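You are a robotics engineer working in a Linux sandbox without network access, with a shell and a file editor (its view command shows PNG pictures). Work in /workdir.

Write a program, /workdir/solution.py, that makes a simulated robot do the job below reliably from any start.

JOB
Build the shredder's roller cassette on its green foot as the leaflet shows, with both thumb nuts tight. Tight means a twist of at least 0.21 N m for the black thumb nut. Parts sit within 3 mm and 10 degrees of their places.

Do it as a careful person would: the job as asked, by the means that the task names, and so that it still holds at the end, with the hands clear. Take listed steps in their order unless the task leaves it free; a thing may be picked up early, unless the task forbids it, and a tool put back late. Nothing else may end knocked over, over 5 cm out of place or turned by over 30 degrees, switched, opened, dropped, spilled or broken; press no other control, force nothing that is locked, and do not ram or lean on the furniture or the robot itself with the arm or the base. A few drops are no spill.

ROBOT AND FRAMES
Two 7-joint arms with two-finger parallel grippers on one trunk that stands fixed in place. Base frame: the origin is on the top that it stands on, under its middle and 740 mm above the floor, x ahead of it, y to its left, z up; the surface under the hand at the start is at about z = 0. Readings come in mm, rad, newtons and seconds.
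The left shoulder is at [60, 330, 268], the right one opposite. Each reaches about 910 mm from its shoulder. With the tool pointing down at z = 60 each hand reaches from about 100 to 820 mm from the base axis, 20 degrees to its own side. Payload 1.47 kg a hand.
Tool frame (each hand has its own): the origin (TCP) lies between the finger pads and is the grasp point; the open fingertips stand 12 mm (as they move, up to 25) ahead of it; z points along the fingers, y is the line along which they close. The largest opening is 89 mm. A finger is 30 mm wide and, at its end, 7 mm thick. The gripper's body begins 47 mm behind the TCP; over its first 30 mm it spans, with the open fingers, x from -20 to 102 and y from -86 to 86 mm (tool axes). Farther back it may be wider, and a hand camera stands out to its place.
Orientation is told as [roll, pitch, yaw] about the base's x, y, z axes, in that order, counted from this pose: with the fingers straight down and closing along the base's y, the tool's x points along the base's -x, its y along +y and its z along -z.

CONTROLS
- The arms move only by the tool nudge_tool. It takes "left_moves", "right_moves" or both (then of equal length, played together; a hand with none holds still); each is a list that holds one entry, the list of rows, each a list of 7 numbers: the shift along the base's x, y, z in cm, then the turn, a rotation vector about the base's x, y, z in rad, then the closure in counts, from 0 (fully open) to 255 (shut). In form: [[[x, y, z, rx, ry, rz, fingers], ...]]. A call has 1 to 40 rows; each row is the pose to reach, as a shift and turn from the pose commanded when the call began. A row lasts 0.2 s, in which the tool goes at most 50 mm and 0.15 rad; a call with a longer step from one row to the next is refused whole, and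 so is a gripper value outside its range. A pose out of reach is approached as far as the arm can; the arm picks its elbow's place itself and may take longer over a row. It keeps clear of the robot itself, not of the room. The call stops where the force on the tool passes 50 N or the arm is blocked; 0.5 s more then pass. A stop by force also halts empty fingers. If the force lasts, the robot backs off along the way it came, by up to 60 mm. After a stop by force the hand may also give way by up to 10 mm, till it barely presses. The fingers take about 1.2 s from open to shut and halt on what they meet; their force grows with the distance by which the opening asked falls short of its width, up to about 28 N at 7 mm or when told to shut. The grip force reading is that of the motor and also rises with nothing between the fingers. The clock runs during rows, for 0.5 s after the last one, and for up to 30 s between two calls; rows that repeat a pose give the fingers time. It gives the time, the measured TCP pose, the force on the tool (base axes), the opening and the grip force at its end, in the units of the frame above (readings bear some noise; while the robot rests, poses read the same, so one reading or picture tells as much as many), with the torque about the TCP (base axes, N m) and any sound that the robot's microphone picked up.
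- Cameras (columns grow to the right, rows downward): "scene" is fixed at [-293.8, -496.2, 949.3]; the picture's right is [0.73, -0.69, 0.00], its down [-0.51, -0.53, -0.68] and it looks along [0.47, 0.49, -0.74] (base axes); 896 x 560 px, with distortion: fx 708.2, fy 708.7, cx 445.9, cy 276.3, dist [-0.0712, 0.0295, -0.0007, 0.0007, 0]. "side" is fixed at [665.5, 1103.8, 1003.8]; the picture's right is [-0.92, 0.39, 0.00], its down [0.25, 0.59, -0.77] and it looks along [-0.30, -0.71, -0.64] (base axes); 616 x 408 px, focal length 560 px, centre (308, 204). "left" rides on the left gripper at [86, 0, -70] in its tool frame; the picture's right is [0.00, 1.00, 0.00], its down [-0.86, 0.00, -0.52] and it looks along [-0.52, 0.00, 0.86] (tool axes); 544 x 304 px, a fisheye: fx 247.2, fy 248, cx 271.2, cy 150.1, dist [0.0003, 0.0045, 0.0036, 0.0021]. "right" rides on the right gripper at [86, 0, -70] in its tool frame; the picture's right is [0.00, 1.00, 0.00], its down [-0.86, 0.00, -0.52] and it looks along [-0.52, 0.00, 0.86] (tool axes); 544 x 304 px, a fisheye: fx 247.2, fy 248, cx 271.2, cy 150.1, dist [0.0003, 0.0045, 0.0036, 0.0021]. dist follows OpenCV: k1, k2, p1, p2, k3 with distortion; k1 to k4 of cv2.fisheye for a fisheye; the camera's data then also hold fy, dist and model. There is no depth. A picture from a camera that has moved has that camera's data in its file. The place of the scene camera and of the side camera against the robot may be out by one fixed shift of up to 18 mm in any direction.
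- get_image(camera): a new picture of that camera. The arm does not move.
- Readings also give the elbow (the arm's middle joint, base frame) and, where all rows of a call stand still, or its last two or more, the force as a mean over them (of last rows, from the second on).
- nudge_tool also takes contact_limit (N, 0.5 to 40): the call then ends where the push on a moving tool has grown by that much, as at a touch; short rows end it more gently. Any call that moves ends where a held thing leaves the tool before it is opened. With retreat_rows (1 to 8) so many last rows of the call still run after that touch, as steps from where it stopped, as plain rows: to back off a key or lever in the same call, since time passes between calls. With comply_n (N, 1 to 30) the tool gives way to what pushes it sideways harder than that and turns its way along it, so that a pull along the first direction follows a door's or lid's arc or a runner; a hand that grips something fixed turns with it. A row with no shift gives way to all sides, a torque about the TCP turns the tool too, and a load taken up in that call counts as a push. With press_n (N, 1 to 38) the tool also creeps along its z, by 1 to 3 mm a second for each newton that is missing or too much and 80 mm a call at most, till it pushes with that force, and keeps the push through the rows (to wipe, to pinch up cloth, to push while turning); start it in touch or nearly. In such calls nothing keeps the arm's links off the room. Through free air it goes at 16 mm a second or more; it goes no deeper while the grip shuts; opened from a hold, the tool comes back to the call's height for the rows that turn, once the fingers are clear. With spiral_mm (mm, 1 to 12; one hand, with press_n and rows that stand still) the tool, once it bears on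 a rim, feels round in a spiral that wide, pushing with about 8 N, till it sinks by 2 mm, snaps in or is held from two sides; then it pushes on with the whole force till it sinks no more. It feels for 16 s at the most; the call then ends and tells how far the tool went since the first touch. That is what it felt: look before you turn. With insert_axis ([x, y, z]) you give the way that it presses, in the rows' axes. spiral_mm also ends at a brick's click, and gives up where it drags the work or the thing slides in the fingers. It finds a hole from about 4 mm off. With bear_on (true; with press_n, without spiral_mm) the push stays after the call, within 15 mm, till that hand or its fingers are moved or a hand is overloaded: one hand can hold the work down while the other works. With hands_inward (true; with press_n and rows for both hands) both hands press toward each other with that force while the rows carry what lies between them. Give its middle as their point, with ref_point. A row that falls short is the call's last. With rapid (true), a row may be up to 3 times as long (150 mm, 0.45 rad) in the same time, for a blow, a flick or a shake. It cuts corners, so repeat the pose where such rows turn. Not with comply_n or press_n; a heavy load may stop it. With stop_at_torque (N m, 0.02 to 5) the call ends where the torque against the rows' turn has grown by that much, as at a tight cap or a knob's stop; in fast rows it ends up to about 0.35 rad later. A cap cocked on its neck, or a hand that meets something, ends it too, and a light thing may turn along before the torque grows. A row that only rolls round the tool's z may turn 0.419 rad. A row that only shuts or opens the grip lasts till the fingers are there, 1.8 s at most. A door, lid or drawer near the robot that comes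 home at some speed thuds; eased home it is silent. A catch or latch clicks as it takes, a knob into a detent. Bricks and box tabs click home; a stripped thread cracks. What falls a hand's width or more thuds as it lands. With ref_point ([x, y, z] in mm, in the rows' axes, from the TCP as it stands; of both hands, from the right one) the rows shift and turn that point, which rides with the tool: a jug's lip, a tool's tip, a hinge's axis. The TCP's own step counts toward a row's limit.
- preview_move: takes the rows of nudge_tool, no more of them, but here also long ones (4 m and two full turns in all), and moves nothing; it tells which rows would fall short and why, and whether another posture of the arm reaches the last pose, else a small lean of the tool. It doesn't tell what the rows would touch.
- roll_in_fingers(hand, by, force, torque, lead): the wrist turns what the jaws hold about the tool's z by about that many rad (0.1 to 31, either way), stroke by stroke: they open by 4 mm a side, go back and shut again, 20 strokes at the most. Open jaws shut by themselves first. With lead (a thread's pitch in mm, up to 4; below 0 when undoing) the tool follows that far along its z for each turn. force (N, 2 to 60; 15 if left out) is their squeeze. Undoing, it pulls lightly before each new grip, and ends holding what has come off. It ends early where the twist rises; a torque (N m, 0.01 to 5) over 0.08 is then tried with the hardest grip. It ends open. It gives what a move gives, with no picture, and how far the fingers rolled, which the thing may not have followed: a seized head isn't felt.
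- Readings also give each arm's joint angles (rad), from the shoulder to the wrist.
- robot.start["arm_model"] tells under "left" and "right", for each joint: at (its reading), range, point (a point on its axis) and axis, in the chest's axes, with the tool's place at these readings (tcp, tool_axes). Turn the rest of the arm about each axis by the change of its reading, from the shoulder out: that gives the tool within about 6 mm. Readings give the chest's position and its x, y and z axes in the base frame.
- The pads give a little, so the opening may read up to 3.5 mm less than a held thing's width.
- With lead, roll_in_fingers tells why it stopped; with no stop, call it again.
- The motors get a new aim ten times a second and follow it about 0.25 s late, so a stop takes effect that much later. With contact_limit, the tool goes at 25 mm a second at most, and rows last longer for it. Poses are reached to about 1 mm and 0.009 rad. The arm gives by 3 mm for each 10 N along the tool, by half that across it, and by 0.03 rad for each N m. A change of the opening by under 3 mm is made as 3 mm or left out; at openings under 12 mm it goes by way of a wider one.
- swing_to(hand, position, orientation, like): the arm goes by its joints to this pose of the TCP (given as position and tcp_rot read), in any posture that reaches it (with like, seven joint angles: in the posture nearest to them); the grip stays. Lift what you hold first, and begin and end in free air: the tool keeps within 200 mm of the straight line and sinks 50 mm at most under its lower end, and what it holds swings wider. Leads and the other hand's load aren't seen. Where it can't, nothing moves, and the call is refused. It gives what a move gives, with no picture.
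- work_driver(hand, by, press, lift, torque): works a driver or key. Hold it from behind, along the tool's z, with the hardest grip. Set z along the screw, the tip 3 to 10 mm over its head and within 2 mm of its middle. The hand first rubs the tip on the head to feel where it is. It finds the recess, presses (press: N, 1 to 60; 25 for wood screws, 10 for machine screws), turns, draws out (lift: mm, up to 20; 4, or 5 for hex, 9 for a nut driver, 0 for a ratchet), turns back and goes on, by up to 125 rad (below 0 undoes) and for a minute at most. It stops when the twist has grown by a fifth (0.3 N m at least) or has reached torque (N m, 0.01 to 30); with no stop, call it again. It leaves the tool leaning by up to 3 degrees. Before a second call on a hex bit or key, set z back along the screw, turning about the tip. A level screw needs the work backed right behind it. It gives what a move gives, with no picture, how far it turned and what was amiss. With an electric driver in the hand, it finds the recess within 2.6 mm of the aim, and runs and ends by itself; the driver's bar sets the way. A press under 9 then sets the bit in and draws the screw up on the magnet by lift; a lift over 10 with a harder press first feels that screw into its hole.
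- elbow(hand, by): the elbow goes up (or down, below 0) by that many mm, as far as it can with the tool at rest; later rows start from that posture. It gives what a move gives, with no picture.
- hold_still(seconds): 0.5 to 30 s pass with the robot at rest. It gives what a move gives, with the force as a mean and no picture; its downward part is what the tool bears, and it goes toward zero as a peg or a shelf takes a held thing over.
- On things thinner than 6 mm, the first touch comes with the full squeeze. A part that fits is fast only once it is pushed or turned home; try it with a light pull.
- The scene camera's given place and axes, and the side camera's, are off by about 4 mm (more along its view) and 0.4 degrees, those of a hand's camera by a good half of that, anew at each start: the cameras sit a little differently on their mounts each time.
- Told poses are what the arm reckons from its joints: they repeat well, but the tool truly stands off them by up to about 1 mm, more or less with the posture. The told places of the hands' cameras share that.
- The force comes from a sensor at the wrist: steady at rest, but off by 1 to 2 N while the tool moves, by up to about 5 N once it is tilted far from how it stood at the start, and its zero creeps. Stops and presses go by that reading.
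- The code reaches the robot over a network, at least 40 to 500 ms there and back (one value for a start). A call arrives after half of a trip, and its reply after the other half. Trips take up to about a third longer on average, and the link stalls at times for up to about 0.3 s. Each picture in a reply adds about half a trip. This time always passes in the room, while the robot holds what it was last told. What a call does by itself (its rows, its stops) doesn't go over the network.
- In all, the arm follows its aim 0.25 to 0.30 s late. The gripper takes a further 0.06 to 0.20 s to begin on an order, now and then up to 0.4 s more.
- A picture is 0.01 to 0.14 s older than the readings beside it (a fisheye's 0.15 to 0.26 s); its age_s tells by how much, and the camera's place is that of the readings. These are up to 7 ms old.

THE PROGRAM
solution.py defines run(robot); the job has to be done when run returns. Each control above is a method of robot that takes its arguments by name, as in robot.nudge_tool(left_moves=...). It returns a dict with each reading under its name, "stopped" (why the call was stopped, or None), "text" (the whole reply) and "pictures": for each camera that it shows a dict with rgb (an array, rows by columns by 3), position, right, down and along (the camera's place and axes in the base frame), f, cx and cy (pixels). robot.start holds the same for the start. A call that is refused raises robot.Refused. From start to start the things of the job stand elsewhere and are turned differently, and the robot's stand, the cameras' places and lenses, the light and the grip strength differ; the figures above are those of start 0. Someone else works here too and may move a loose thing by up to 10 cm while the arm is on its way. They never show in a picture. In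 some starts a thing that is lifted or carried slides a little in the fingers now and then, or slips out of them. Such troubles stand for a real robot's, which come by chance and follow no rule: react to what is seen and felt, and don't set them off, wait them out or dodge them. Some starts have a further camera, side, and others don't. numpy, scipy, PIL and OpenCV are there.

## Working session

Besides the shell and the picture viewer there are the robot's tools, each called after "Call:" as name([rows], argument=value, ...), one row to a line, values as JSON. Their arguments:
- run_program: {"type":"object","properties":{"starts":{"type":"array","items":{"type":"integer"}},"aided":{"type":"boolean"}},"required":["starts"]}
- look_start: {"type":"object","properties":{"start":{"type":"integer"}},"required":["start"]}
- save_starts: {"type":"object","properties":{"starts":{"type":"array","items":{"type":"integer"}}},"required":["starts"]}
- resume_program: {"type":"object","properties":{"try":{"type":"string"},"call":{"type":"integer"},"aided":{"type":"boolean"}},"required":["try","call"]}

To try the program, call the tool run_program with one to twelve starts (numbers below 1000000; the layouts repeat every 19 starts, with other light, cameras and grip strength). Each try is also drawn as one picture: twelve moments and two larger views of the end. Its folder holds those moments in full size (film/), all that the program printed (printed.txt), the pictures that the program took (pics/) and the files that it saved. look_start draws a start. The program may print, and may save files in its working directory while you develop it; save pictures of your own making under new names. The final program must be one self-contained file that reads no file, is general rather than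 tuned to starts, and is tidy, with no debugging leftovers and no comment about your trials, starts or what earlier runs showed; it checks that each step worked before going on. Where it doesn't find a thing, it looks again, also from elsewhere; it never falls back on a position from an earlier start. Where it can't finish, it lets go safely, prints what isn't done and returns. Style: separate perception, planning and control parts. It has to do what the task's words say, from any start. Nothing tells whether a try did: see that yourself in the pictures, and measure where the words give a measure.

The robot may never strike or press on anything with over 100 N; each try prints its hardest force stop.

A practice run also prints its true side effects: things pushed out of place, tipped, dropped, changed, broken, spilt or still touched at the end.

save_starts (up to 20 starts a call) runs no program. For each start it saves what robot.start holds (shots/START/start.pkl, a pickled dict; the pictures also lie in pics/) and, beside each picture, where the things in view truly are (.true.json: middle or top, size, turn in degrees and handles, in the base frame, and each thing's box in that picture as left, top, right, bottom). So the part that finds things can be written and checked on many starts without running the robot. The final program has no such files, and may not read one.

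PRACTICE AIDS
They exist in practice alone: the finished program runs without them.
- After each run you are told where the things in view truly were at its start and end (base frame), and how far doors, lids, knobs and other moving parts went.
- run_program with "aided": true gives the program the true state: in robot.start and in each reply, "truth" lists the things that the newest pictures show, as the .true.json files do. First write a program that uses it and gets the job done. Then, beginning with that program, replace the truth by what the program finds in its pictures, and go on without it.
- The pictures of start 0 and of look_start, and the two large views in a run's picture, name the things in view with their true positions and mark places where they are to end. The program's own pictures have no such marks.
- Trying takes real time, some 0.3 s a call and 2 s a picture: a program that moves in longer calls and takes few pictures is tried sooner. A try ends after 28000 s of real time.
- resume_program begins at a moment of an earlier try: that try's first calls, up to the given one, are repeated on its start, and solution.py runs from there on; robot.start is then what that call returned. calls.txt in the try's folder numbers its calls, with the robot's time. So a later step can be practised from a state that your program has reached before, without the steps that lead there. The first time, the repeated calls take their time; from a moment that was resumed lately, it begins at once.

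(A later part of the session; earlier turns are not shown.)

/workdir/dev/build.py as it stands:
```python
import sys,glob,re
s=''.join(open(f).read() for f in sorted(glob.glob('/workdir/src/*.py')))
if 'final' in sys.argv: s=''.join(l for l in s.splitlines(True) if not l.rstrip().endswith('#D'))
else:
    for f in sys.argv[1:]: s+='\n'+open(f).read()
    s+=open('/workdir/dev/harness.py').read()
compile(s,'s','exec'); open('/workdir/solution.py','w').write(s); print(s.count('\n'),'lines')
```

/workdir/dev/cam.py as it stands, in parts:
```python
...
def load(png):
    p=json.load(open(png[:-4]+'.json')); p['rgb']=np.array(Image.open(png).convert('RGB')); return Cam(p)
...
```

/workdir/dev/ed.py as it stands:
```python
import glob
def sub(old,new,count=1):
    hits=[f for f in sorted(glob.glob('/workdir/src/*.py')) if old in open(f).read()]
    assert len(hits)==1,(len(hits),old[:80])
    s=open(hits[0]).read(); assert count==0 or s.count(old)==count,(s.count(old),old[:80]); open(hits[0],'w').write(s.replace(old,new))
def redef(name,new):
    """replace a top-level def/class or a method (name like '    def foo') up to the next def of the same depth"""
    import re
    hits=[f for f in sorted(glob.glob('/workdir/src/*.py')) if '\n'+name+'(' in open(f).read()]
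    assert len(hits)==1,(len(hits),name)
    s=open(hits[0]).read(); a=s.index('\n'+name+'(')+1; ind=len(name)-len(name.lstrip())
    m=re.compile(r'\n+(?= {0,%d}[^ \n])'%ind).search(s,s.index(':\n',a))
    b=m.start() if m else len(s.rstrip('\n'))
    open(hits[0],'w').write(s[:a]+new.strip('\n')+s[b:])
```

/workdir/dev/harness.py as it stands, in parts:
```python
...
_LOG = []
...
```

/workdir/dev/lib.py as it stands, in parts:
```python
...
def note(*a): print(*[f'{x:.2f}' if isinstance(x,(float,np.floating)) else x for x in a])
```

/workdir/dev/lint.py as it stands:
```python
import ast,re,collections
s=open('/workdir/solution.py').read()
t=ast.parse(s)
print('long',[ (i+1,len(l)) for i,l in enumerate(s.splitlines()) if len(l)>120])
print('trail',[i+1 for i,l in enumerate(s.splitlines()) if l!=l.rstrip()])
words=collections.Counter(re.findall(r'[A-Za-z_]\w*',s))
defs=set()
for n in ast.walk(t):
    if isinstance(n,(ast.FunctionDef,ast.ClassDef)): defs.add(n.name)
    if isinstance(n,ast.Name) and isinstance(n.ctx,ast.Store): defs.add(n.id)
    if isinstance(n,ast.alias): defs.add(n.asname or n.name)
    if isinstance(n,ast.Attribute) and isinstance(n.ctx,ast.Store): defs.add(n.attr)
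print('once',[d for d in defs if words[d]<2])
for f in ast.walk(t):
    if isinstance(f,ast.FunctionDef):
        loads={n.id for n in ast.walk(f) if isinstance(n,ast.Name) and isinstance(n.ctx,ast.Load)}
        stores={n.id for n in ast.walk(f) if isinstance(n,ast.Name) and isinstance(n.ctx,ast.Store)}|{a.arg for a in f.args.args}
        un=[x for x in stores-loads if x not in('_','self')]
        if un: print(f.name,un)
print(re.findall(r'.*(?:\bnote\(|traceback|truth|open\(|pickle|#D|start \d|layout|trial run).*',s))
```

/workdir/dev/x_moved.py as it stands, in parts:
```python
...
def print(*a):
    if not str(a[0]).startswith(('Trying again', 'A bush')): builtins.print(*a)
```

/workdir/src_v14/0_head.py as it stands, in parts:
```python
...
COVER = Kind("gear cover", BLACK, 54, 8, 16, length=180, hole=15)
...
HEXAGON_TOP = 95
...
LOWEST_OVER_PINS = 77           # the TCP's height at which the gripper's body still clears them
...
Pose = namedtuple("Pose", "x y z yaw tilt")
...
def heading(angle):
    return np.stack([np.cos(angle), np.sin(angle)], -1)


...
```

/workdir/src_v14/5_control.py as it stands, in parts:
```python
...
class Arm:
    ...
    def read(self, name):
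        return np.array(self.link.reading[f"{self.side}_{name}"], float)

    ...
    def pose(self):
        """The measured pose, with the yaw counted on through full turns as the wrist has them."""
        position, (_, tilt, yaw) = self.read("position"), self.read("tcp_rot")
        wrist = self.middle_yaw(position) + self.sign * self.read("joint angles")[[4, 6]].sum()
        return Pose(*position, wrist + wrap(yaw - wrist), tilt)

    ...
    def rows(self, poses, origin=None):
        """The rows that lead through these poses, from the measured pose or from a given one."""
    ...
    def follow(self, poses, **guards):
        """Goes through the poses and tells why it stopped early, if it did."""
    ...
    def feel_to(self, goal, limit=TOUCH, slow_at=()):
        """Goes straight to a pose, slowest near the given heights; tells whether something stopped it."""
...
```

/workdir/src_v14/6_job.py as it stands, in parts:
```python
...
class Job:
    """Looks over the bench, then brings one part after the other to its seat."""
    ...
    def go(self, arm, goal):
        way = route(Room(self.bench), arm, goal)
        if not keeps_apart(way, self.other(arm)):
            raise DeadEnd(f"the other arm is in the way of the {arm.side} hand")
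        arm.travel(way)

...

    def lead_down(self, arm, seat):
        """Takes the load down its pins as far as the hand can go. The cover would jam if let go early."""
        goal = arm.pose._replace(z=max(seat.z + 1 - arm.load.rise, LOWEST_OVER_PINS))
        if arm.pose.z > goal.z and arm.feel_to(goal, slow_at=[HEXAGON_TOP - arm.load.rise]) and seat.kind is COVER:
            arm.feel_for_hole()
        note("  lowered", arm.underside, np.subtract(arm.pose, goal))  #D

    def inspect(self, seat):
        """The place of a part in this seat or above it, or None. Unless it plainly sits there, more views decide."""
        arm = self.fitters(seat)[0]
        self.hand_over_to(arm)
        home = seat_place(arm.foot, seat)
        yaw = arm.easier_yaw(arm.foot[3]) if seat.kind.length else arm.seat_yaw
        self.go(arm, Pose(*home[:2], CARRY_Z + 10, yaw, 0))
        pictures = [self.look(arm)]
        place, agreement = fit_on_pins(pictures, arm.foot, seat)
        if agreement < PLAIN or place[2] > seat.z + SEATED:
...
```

```bash
cd /workdir && python3 - <<'E'
import glob,re
n=0;rows=[]
for f in sorted(glob.glob('runs/0[3-7]*/log.txt')):
    L=[l for l in open(f).read().split('\n')]; step=''
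    for i,l in enumerate(L):
        if l.startswith('STEP'): step=l
        if l.startswith('  lowered') and 'cover' in step:
            n+=1
            if L[i-1].startswith('  spiral'): rows.append((f[5:-8],L[i-2][9:100],l))
print(n,len(rows))
for r in rows: print(*r)
E
python3 - <<'E'
import pickle,numpy as np
d=pickle.load(open('/workdir/runs/073_start1052/shots.pkl','rb'))
for i,c in enumerate(d['calls']):
    if c['stopped'] and 'passed its limit' in c['stopped']:
        for c in d['calls'][i-3:i+2]: print(c['time'],c['left_position'],c['left_tcp_rot'],c['left_contact_force'],c['left_torque'],(c['stopped'] or '')[:40])
E
```

```text
145 25
034_start9 115 stopped in row 2 (right hand): it sank and bears again, or is held from two sides; the    lowered 47.24 [ 0.  -0.7 -6.4  0.  -0. ]
039_start25 159 stopped in row 2 (right hand): it sank and bears again, or is held from two sides; the    lowered 47.45 [-0.8  -0.7  -6.5  -0.    0.01]
039_start28 155 stopped in row 2 (right hand): it sank and bears again, or is held from two sides; the    lowered 47.79 [-0.4 -0.7 -6.1 -0.   0. ]
040_start33 211 stopped in row 2 (left hand): it sank and bears again, or is held from two sides; the c   lowered 46.71 [-1.4   0.5  -6.8  -0.01  0.01]
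040_start40 129 stopped in row 2 (right hand): it sank and bears again, or is held from two sides; the    lowered 47.05 [-0.3  0.1 -6.2  0.  -0. ]
047_start47 117 stopped in row 10 (right hand): the force on the tool changed by as much as was asked;    lowered 49.32 [ 0.1   0.4  -4.1  -0.02  0.03]
047_start48 128 stopped in row 10 (right hand): the force on the tool changed by as much as was asked;    lowered 47.76 [ 0.2  -2.6  -5.5  -0.01  0.03]
050_start56 126 stopped in row 2 (right hand): it sank and bears again, or is held from two sides; the    lowered 47.21 [-0.3 -0.6 -6.2  0.   0. ]
050_start58 165 stopped in row 11 (right hand): the force on the tool changed by as much as was asked;    lowered 47.69 [ 0.   -1.1  -6.1   0.05  0.01]
051_start63 141 stopped in row 11 (right hand): the force on the tool changed by as much as was asked;    lowered 46.69 [-0.1  -2.3  -7.1  -0.01  0.01]
051_start67 127 stopped in row 10 (right hand): the force on the tool changed by as much as was asked;    lowered 46.85 [ 0.3  -0.6  -6.5  -0.02  0.02]
057_start81 197 stopped in row 2 (right hand): it sank and bears again, or is held from two sides; the    lowered 47.25 [-1.1   0.7  -6.2   0.   -0.01]
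057_start83 199 stopped in row 10 (left hand): the force on the tool changed by as much as was asked; t   lowered 47.22 [-0.1   0.6  -6.8   0.01  0.02]
057_start87 223 stopped in row 10 (right hand): the force on the tool changed by as much as was asked;    lowered 47.41 [-0.8   0.   -6.5  -0.01 -0.01]
066_start1052 258 stopped in row 2 (left hand): it sank and bears again, or is held from two sides; the c   lowered 47.35 [-0.9   0.9  -6.5   0.   -0.02]
068_start1020 247 stopped in row 2 (right hand): it sank and bears again, or is held from two sides; the    lowered 46.16 [ 0.1  -0.5  -7.1   0.   -0.02]
068_start1021 278 stopped in row 9 (left hand): the force on the tool changed by as much as was asked; th   lowered 48.03 [-1.    0.   -6.6   0.05  0.01]
068_start1022 253 stopped in row 10 (left hand): the force on the tool changed by as much as was asked; t   lowered 47.54 [-0.6   1.9  -5.9   0.    0.01]
069_start1022 174 stopped in row 11 (right hand): the force on the tool changed by as much as was asked;    lowered 46.25 [ 0.5  -0.5  -6.5  -0.01  0.  ]
069_start1033 193 stopped in row 9 (left hand): the force on the tool changed by as much as was asked; th   lowered 47.80 [ 0.1   0.3  -6.8   0.03  0.02]
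072_start1037 222 stopped in row 2 (right hand): it sank and bears again, or is held from two sides; the    lowered 47.74 [-1.1  -0.3  -6.2  -0.   -0.03]
072_start1045 236 stopped in row 2 (right hand): it sank and bears again, or is held from two sides; the    lowered 47.15 [ 0.  -0.4 -7.  -0.  -0. ]
073_start1044 201 stopped in row 11 (right hand): the force on the tool changed by as much as was asked;    lowered 47.88 [-0.2  -1.3  -6.8  -0.    0.02]
073_start1052 239 stopped in row 2 (left hand): the force on the tool passed its limit at 50 N (the readi   lowered 47.26 [-0.8   0.1  -7.   -0.    0.02]
073_start1054 224 stopped in row 2 (right hand): it sank and bears again, or is held from two sides; the    lowered 47.02 [ 0.1  -4.6  -5.8   0.01  0.12]
391.6 [339.5, 227.3, 148.8] [0.003, -0.002, -2.36] [-0.3, 0.4, -1.6] [-0.08, -0.07, 0.01] 
394.0 [339.7, 227.7, 134.8] [0.0, 0.0, -2.354] [-0.6, 0.4, -1.3] [-0.08, -0.09, 0.01] 
396.6 [339.4, 227.6, 116.6] [0.0, 0.0, -2.354] [-1.0, -0.1, -1.5] [-0.04, -0.1, 0.01] stopped in row 10 (left hand): the force
411.4 [338.9, 227.8, 70.0] [0.012, 0.016, -2.359] [-0.1, 0.2, -1.4] [-0.11, -0.12, -0.05] stopped in row 2 (left hand): the force 
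413.2 [339.0, 227.7, 70.0] [0.012, 0.016, -2.358] [-0.8, 0.3, -0.2] [-0.05, -0.13, 0.01] 
```

```bash
cd /workdir/dev && python3 - <<'E'
from ed import *
redef('    def lead_down','''    def lead_down(self, arm, seat):
        """Takes the load down its pins as far as the hand can go. The cover would jam if let go early.

        Where the cover catches on the shafts' hexagons, the hand tries again a little to each side.
        """
        goal = arm.pose._replace(z=max(seat.z + 1 - arm.load.rise, LOWEST_OVER_PINS))
        hexagons = [HEXAGON_TOP - arm.load.rise]
        if arm.pose.z > goal.z and arm.feel_to(goal, slow_at=hexagons) and seat.kind is COVER:
            for probe in range(16):
                aside = Pose(*goal[:2] + (0.8 + 0.06 * probe) * heading(2.4 * probe), *goal[2:])
                arm.follow([aside._replace(z=arm.pose.z + 1.5)] * 2)
                note("  probe", probe, np.subtract(arm.pose, goal), np.subtract(aside, goal)[:2])  #D
                if not arm.feel_to(aside, slow_at=hexagons):
                    break
        note("  lowered", arm.underside, np.subtract(arm.pose, goal))  #D
''')
E
cat > x_probe.py <<'E'
# practice only: leads the cover down many times from a little aside
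_ld = Job.lead_down
def _lead(self, arm, seat):
    if seat.kind is not COVER: return _ld(self, arm, seat)
    top = arm.pose; rng = np.random.default_rng(1); out = []
    for k in range(12):
        off = (0.5 + 0.3 * (k // 3)) * heading(rng.uniform(0, 6.28))
        arm.follow([Pose(*top[:2] + off, *top[2:])] * 2)
        n = len(_LOG); _ld(self, arm, seat)
        out.append((sum(l.startswith('  probe') for l in _LOG[n:]), round(arm.pose.z)))
        arm.feel_to(arm.pose._replace(z=top.z), 15)
    print(out)
    _ld(self, arm, seat)
Job.lead_down = _lead
_leaflet = leaflet
def leaflet(): return _leaflet()[:3]
E
cd .. && python3 dev/build.py dev/x_probe.py
```

```text
2082 lines
```

Call:
run_program(starts=[1052,1054,1045,1037], aided=true)

```text
start 1052: the program ran to its end; ended at 403 s after 221 calls; force stops 0; side effects: none; picture: runs/074_start1052/film.png
truly, at the start (base frame, mm): cream gear middle [447.0, 406.0, 6.0], turned 132.0 degrees; cream gear middle [652.0, 267.0, 6.0], turned 133.0 degrees; black gear cover middle [11.0, 174.0, 4.0], turned 141.0 degrees; ribbed steel ring middle [488.0, 582.0, 6.0], turned 61.0 degrees; blue spacer middle [56.0, -101.0, 6.0], turned -13.0 degrees; ribbed steel ring middle [312.0, 534.0, 6.0], turned -35.0 degrees; blue spacer middle [218.0, 295.0, 6.0], turned 121.0 degrees; ribbed steel ring middle [610.0, 395.0, 6.0], turned 94.0 degrees; blue spacer middle [158.0, 166.0, 6.0], turned -92.0 degrees; ribbed steel ring middle [642.0, 553.0, 6.0], turned -98.0 degrees; blue spacer middle [200.0, 119.0, 6.0], turned -63.0 degrees; ribbed steel ring middle [283.0, 351.0, 6.0], turned 160.0 degrees; blue spacer middle [131.0, -2.0, 6.0], turned 134.0 degrees; green end plate middle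 [240.0, -176.0, 5.0], turned -44.0 degrees; bronze bush middle [559.0, 442.0, 9.0], turned 121.0 degrees; bronze bush middle [371.0, 387.0, 9.0], turned 166.0 degrees
truly, at the end (base frame, mm): cream gear middle [355.0, 242.0, 24.0], turned 165.0 degrees; cream gear middle [324.0, 210.0, 24.0], turned 174.0 degrees; black gear cover middle [340.0, 226.0, 35.0], turned -135.0 degrees; ribbed steel ring middle [488.0, 582.0, 6.0], turned 61.0 degrees; blue spacer middle [56.0, -101.0, 6.0], turned -13.0 degrees; ribbed steel ring middle [312.0, 534.0, 6.0], turned -35.0 degrees; blue spacer middle [218.0, 295.0, 6.0], turned 121.0 degrees; ribbed steel ring middle [610.0, 395.0, 6.0], turned 94.0 degrees; blue spacer middle [158.0, 166.0, 6.0], turned -92.0 degrees; ribbed steel ring middle [642.0, 553.0, 6.0], turned -98.0 degrees; blue spacer middle [200.0, 119.0, 6.0], turned -63.0 degrees; ribbed steel ring middle [283.0, 351.0, 6.0], turned 160.0 degrees; blue spacer middle [131.0, -2.0, 6.0], turned 134.0 degrees; green end plate middle [240.0, -176.0, 5.0], turned -44.0 degrees; bronze bush middle [559.0, 442.0, 9.0], turned 121.0 degrees; bronze bush middle [371.0, 387.0, 9.0], turned 166.0 degrees
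[(0, 77), (0, 77), (0, 77), (0, 77), (0, 78), (6, 78), (2, 77), (0, 77), (0, 78), (5, 78), (0, 77), (0, 77)]
The cassette is built and both thumb nuts are tight.
sim 403 s, real 334 s, cpu 26 s, 221 calls, 31 pics

start 1054: the program ran to its end; ended at 5007 s after 3081 calls; force stops 2, the hardest at 51 N; side effects: none; picture: runs/074_start1054/film.png
truly, at the start (base frame, mm): cream gear middle [424.0, 57.0, 6.0], turned 40.0 degrees; cream gear middle [408.0, 169.0, 6.0], turned -82.0 degrees; black gear cover middle [247.0, -298.0, 4.0], turned -46.0 degrees; ribbed steel ring middle [187.0, 122.0, 6.0], turned 114.0 degrees; blue spacer middle [424.0, -42.0, 6.0], turned -99.0 degrees; ribbed steel ring middle [406.0, 434.0, 6.0], turned 98.0 degrees; blue spacer middle [447.0, -373.0, 6.0], turned 28.0 degrees; ribbed steel ring middle [488.0, 145.0, 6.0], turned -109.0 degrees; blue spacer middle [185.0, -161.0, 6.0], turned -123.0 degrees; ribbed steel ring middle [199.0, 293.0, 6.0], turned 37.0 degrees; blue spacer middle [488.0, -43.0, 6.0], turned -7.0 degrees; ribbed steel ring middle [501.0, 311.0, 6.0], turned 29.0 degrees; blue spacer middle [390.0, -350.0, 6.0], turned 134.0 degrees; green end plate middle [565.0, -227.0, 5.0], turned -55.0 degrees; bronze bush middle [345.0, 269.0, 9.0], turned -175.0 degrees; bronze bush middle [227.0, 218.0, 9.0], turned -38.0 degrees
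truly, at the end (base frame, mm): cream gear middle [330.0, 28.0, 24.0], turned -20.0 degrees; cream gear middle [330.0, 72.0, 24.0], turned -150.0 degrees; black gear cover middle [330.0, 51.0, 89.0], turned 90.0 degrees; ribbed steel ring middle [187.0, 122.0, 6.0], turned 114.0 degrees; blue spacer middle [424.0, -42.0, 6.0], turned -99.0 degrees; ribbed steel ring middle [406.0, 434.0, 6.0], turned 98.0 degrees; blue spacer middle [447.0, -373.0, 6.0], turned 28.0 degrees; ribbed steel ring middle [488.0, 145.0, 6.0], turned -109.0 degrees; blue spacer middle [185.0, -161.0, 6.0], turned -123.0 degrees; ribbed steel ring middle [199.0, 293.0, 6.0], turned 37.0 degrees; blue spacer middle [488.0, -43.0, 6.0], turned -7.0 degrees; ribbed steel ring middle [501.0, 311.0, 6.0], turned 29.0 degrees; blue spacer middle [390.0, -350.0, 6.0], turned 134.0 degrees; green end plate middle [565.0, -227.0, 5.0], turned -55.0 degrees; bronze bush middle [345.0, 269.0, 9.0], turned -175.0 degrees; bronze bush middle [227.0, 218.0, 9.0], turned -38.0 degrees
[(11, 77), (8, 76), (5, 77), (16, 103), (16, 118), (16, 117), (16, 102), (16, 102), (16, 103), (16, 103), (16, 106), (16, 109)]
Trying again, as the gear cover does not go down to its seat.
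Trying again, as the gear cover does not go down to its seat.
Trying again, as the gear cover does not go down to its seat.
Trying again, as the gear cover does not go down to its seat.
Trying again, as the gear cover does not go down to its seat.
Trying again, as the gear cover does not go down to its seat.
Trying again, as the gear cover does not go down to its seat.
Trying again, as the gear cover does not go down to its seat.
Trying again, as the gear cover does not go down to its seat.
Trying again, as the gear cover does not go down to its seat.
Trying again, as the gear cover does not go down to its seat.
Trying again, as the gear cover does not go down to its seat.
Not done, as the gear cover could not be seated. Still to be fitted: gear cover.
sim 5007 s, real 2856 s, cpu 108 s, 3081 calls, 568 pics

start 1045: the program ran to its end; ended at 3828 s after 2645 calls; force stops 0; side effects: none; picture: runs/074_start1045/film.png
truly, at the start (base frame, mm): cream gear middle [85.0, 229.0, 6.0], turned -28.0 degrees; cream gear middle [221.0, 192.0, 6.0], turned 31.0 degrees; black gear cover middle [328.0, -205.0, 4.0], turned 63.0 degrees; ribbed steel ring middle [348.0, 259.0, 6.0], turned 106.0 degrees; blue spacer middle [406.0, -399.0, 6.0], turned 70.0 degrees; ribbed steel ring middle [490.0, 148.0, 6.0], turned -27.0 degrees; blue spacer middle [209.0, 62.0, 6.0], turned 166.0 degrees; ribbed steel ring middle [386.0, 449.0, 6.0], turned 128.0 degrees; blue spacer middle [498.0, -25.0, 6.0], turned 37.0 degrees; ribbed steel ring middle [318.0, 161.0, 6.0], turned 164.0 degrees; blue spacer middle [395.0, -346.0, 6.0], turned -3.0 degrees; ribbed steel ring middle [590.0, 296.0, 6.0], turned -157.0 degrees; blue spacer middle [184.0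, -323.0, 6.0], turned -58.0 degrees; green end plate middle [555.0, -322.0, 5.0], turned -67.0 degrees; bronze bush middle [248.0, 7.0, 9.0], turned 155.0 degrees; bronze bush middle [503.0, 242.0, 9.0], turned 34.0 degrees
truly, at the end (base frame, mm): cream gear middle [330.0, -22.0, 24.0], turned 41.0 degrees; cream gear middle [330.0, 22.0, 24.0], turned 30.0 degrees; black gear cover middle [330.0, -1.0, 89.0], turned 90.0 degrees; ribbed steel ring middle [348.0, 259.0, 6.0], turned 106.0 degrees; blue spacer middle [406.0, -399.0, 6.0], turned 70.0 degrees; ribbed steel ring middle [490.0, 148.0, 6.0], turned -27.0 degrees; blue spacer middle [209.0, 62.0, 6.0], turned 166.0 degrees; ribbed steel ring middle [386.0, 449.0, 6.0], turned 128.0 degrees; blue spacer middle [498.0, -25.0, 6.0], turned 37.0 degrees; ribbed steel ring middle [318.0, 161.0, 6.0], turned 164.0 degrees; blue spacer middle [395.0, -346.0, 6.0], turned -3.0 degrees; ribbed steel ring middle [590.0, 296.0, 6.0], turned -157.0 degrees; blue spacer middle [184.0, -323.0, 6.0], turned -58.0 degrees; green end plate middle [555.0, -322.0, 5.0], turned -67.0 degrees; bronze bush middle [248.0, 7.0, 9.0], turned 155.0 degrees; bronze bush middle [503.0, 242.0, 9.0], turned 34.0 degrees
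Trying again, as the gear cover left the fingers.
Trying again, as the gear cover does not go down to its seat.
Trying again, as the gear cover does not go down to its seat.
Trying again, as the gear cover does not go down to its seat.
Trying again, as the gear cover does not go down to its seat.
Trying again, as the gear cover does not go down to its seat.
Trying again, as the gear cover does not go down to its seat.
Trying again, as the gear cover does not go down to its seat.
Trying again, as the gear cover does not go down to its seat.
Trying again, as the gear cover does not go down to its seat.
Trying again, as the gear cover does not go down to its seat.
Trying again, as the gear cover does not go down to its seat.
Not done, as the gear cover could not be seated. Still to be fitted: gear cover.
sim 3828 s, real 2131 s, cpu 102 s, 2645 calls, 529 pics

start 1037: the program ran to its end; ended at 3767 s after 2313 calls; force stops 0; side effects: none; picture: runs/074_start1037/film.png
truly, at the start (base frame, mm): cream gear middle [271.0, -39.0, 6.0], turned 114.0 degrees; cream gear middle [135.0, -163.0, 6.0], turned 34.0 degrees; black gear cover middle [175.0, -514.0, 4.0], turned 28.0 degrees; ribbed steel ring middle [139.0, -5.0, 6.0], turned 100.0 degrees; blue spacer middle [487.0, -200.0, 6.0], turned -95.0 degrees; ribbed steel ring middle [457.0, -347.0, 6.0], turned -172.0 degrees; blue spacer middle [180.0, -266.0, 6.0], turned 87.0 degrees; ribbed steel ring middle [235.0, 66.0, 6.0], turned 78.0 degrees; blue spacer middle [337.0, -616.0, 6.0], turned -77.0 degrees; ribbed steel ring middle [367.0, 69.0, 6.0], turned -13.0 degrees; blue spacer middle [280.0, -677.0, 6.0], turned 103.0 degrees; ribbed steel ring middle [612.0, 40.0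, 6.0], turned -172.0 degrees; blue spacer middle [167.0, -347.0, 6.0], turned 34.0 degrees; green end plate middle [459.0, -592.0, 5.0], turned -108.0 degrees; bronze bush middle [334.0, -505.0, 9.0], turned -150.0 degrees; bronze bush middle [442.0, -38.0, 9.0], turned 74.0 degrees
truly, at the end (base frame, mm): cream gear middle [330.0, -228.0, 24.0], turned 145.0 degrees; cream gear middle [330.0, -272.0, 24.0], turned 44.0 degrees; black gear cover middle [330.0, -250.0, 89.0], turned 90.0 degrees; ribbed steel ring middle [139.0, -5.0, 6.0], turned 100.0 degrees; blue spacer middle [487.0, -200.0, 6.0], turned -95.0 degrees; ribbed steel ring middle [457.0, -347.0, 6.0], turned -172.0 degrees; blue spacer middle [180.0, -266.0, 6.0], turned 87.0 degrees; ribbed steel ring middle [235.0, 66.0, 6.0], turned 78.0 degrees; blue spacer middle [337.0, -616.0, 6.0], turned -77.0 degrees; ribbed steel ring middle [367.0, 69.0, 6.0], turned -13.0 degrees; blue spacer middle [280.0, -677.0, 6.0], turned 103.0 degrees; ribbed steel ring middle [612.0, 40.0, 6.0], turned -172.0 degrees; blue spacer middle [167.0, -347.0, 6.0], turned 34.0 degrees; green end plate middle [459.0, -592.0, 5.0], turned -108.0 degrees; bronze bush middle [334.0, -505.0, 9.0], turned -150.0 degrees; bronze bush middle [442.0, -38.0, 9.0], turned 74.0 degrees
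Trying again, as the gear cover left the fingers.
Trying again, as the gear cover does not go down to its seat.
Trying again, as the gear cover does not go down to its seat.
Trying again, as the gear cover does not go down to its seat.
Trying again, as the gear cover does not go down to its seat.
Trying again, as the gear cover does not go down to its seat.
Trying again, as the gear cover does not go down to its seat.
Trying again, as the gear cover does not go down to its seat.
Trying again, as the gear cover does not go down to its seat.
Trying again, as the gear cover does not go down to its seat.
Trying again, as the gear cover does not go down to its seat.
Trying again, as the gear cover does not go down to its seat.
Not done, as the gear cover could not be seated. Still to be fitted: gear cover.
sim 3767 s, real 2173 s, cpu 96 s, 2313 calls, 530 pics
```

```bash
cd /workdir && cp src_v14/*.py src/ && python3 dev/build.py final && python3 dev/lint.py; wc -l solution.py; cp solution.py tmp/final_v14.py
```

```text
1980 lines
long []
trail []
once []
[]
1980 solution.py
```

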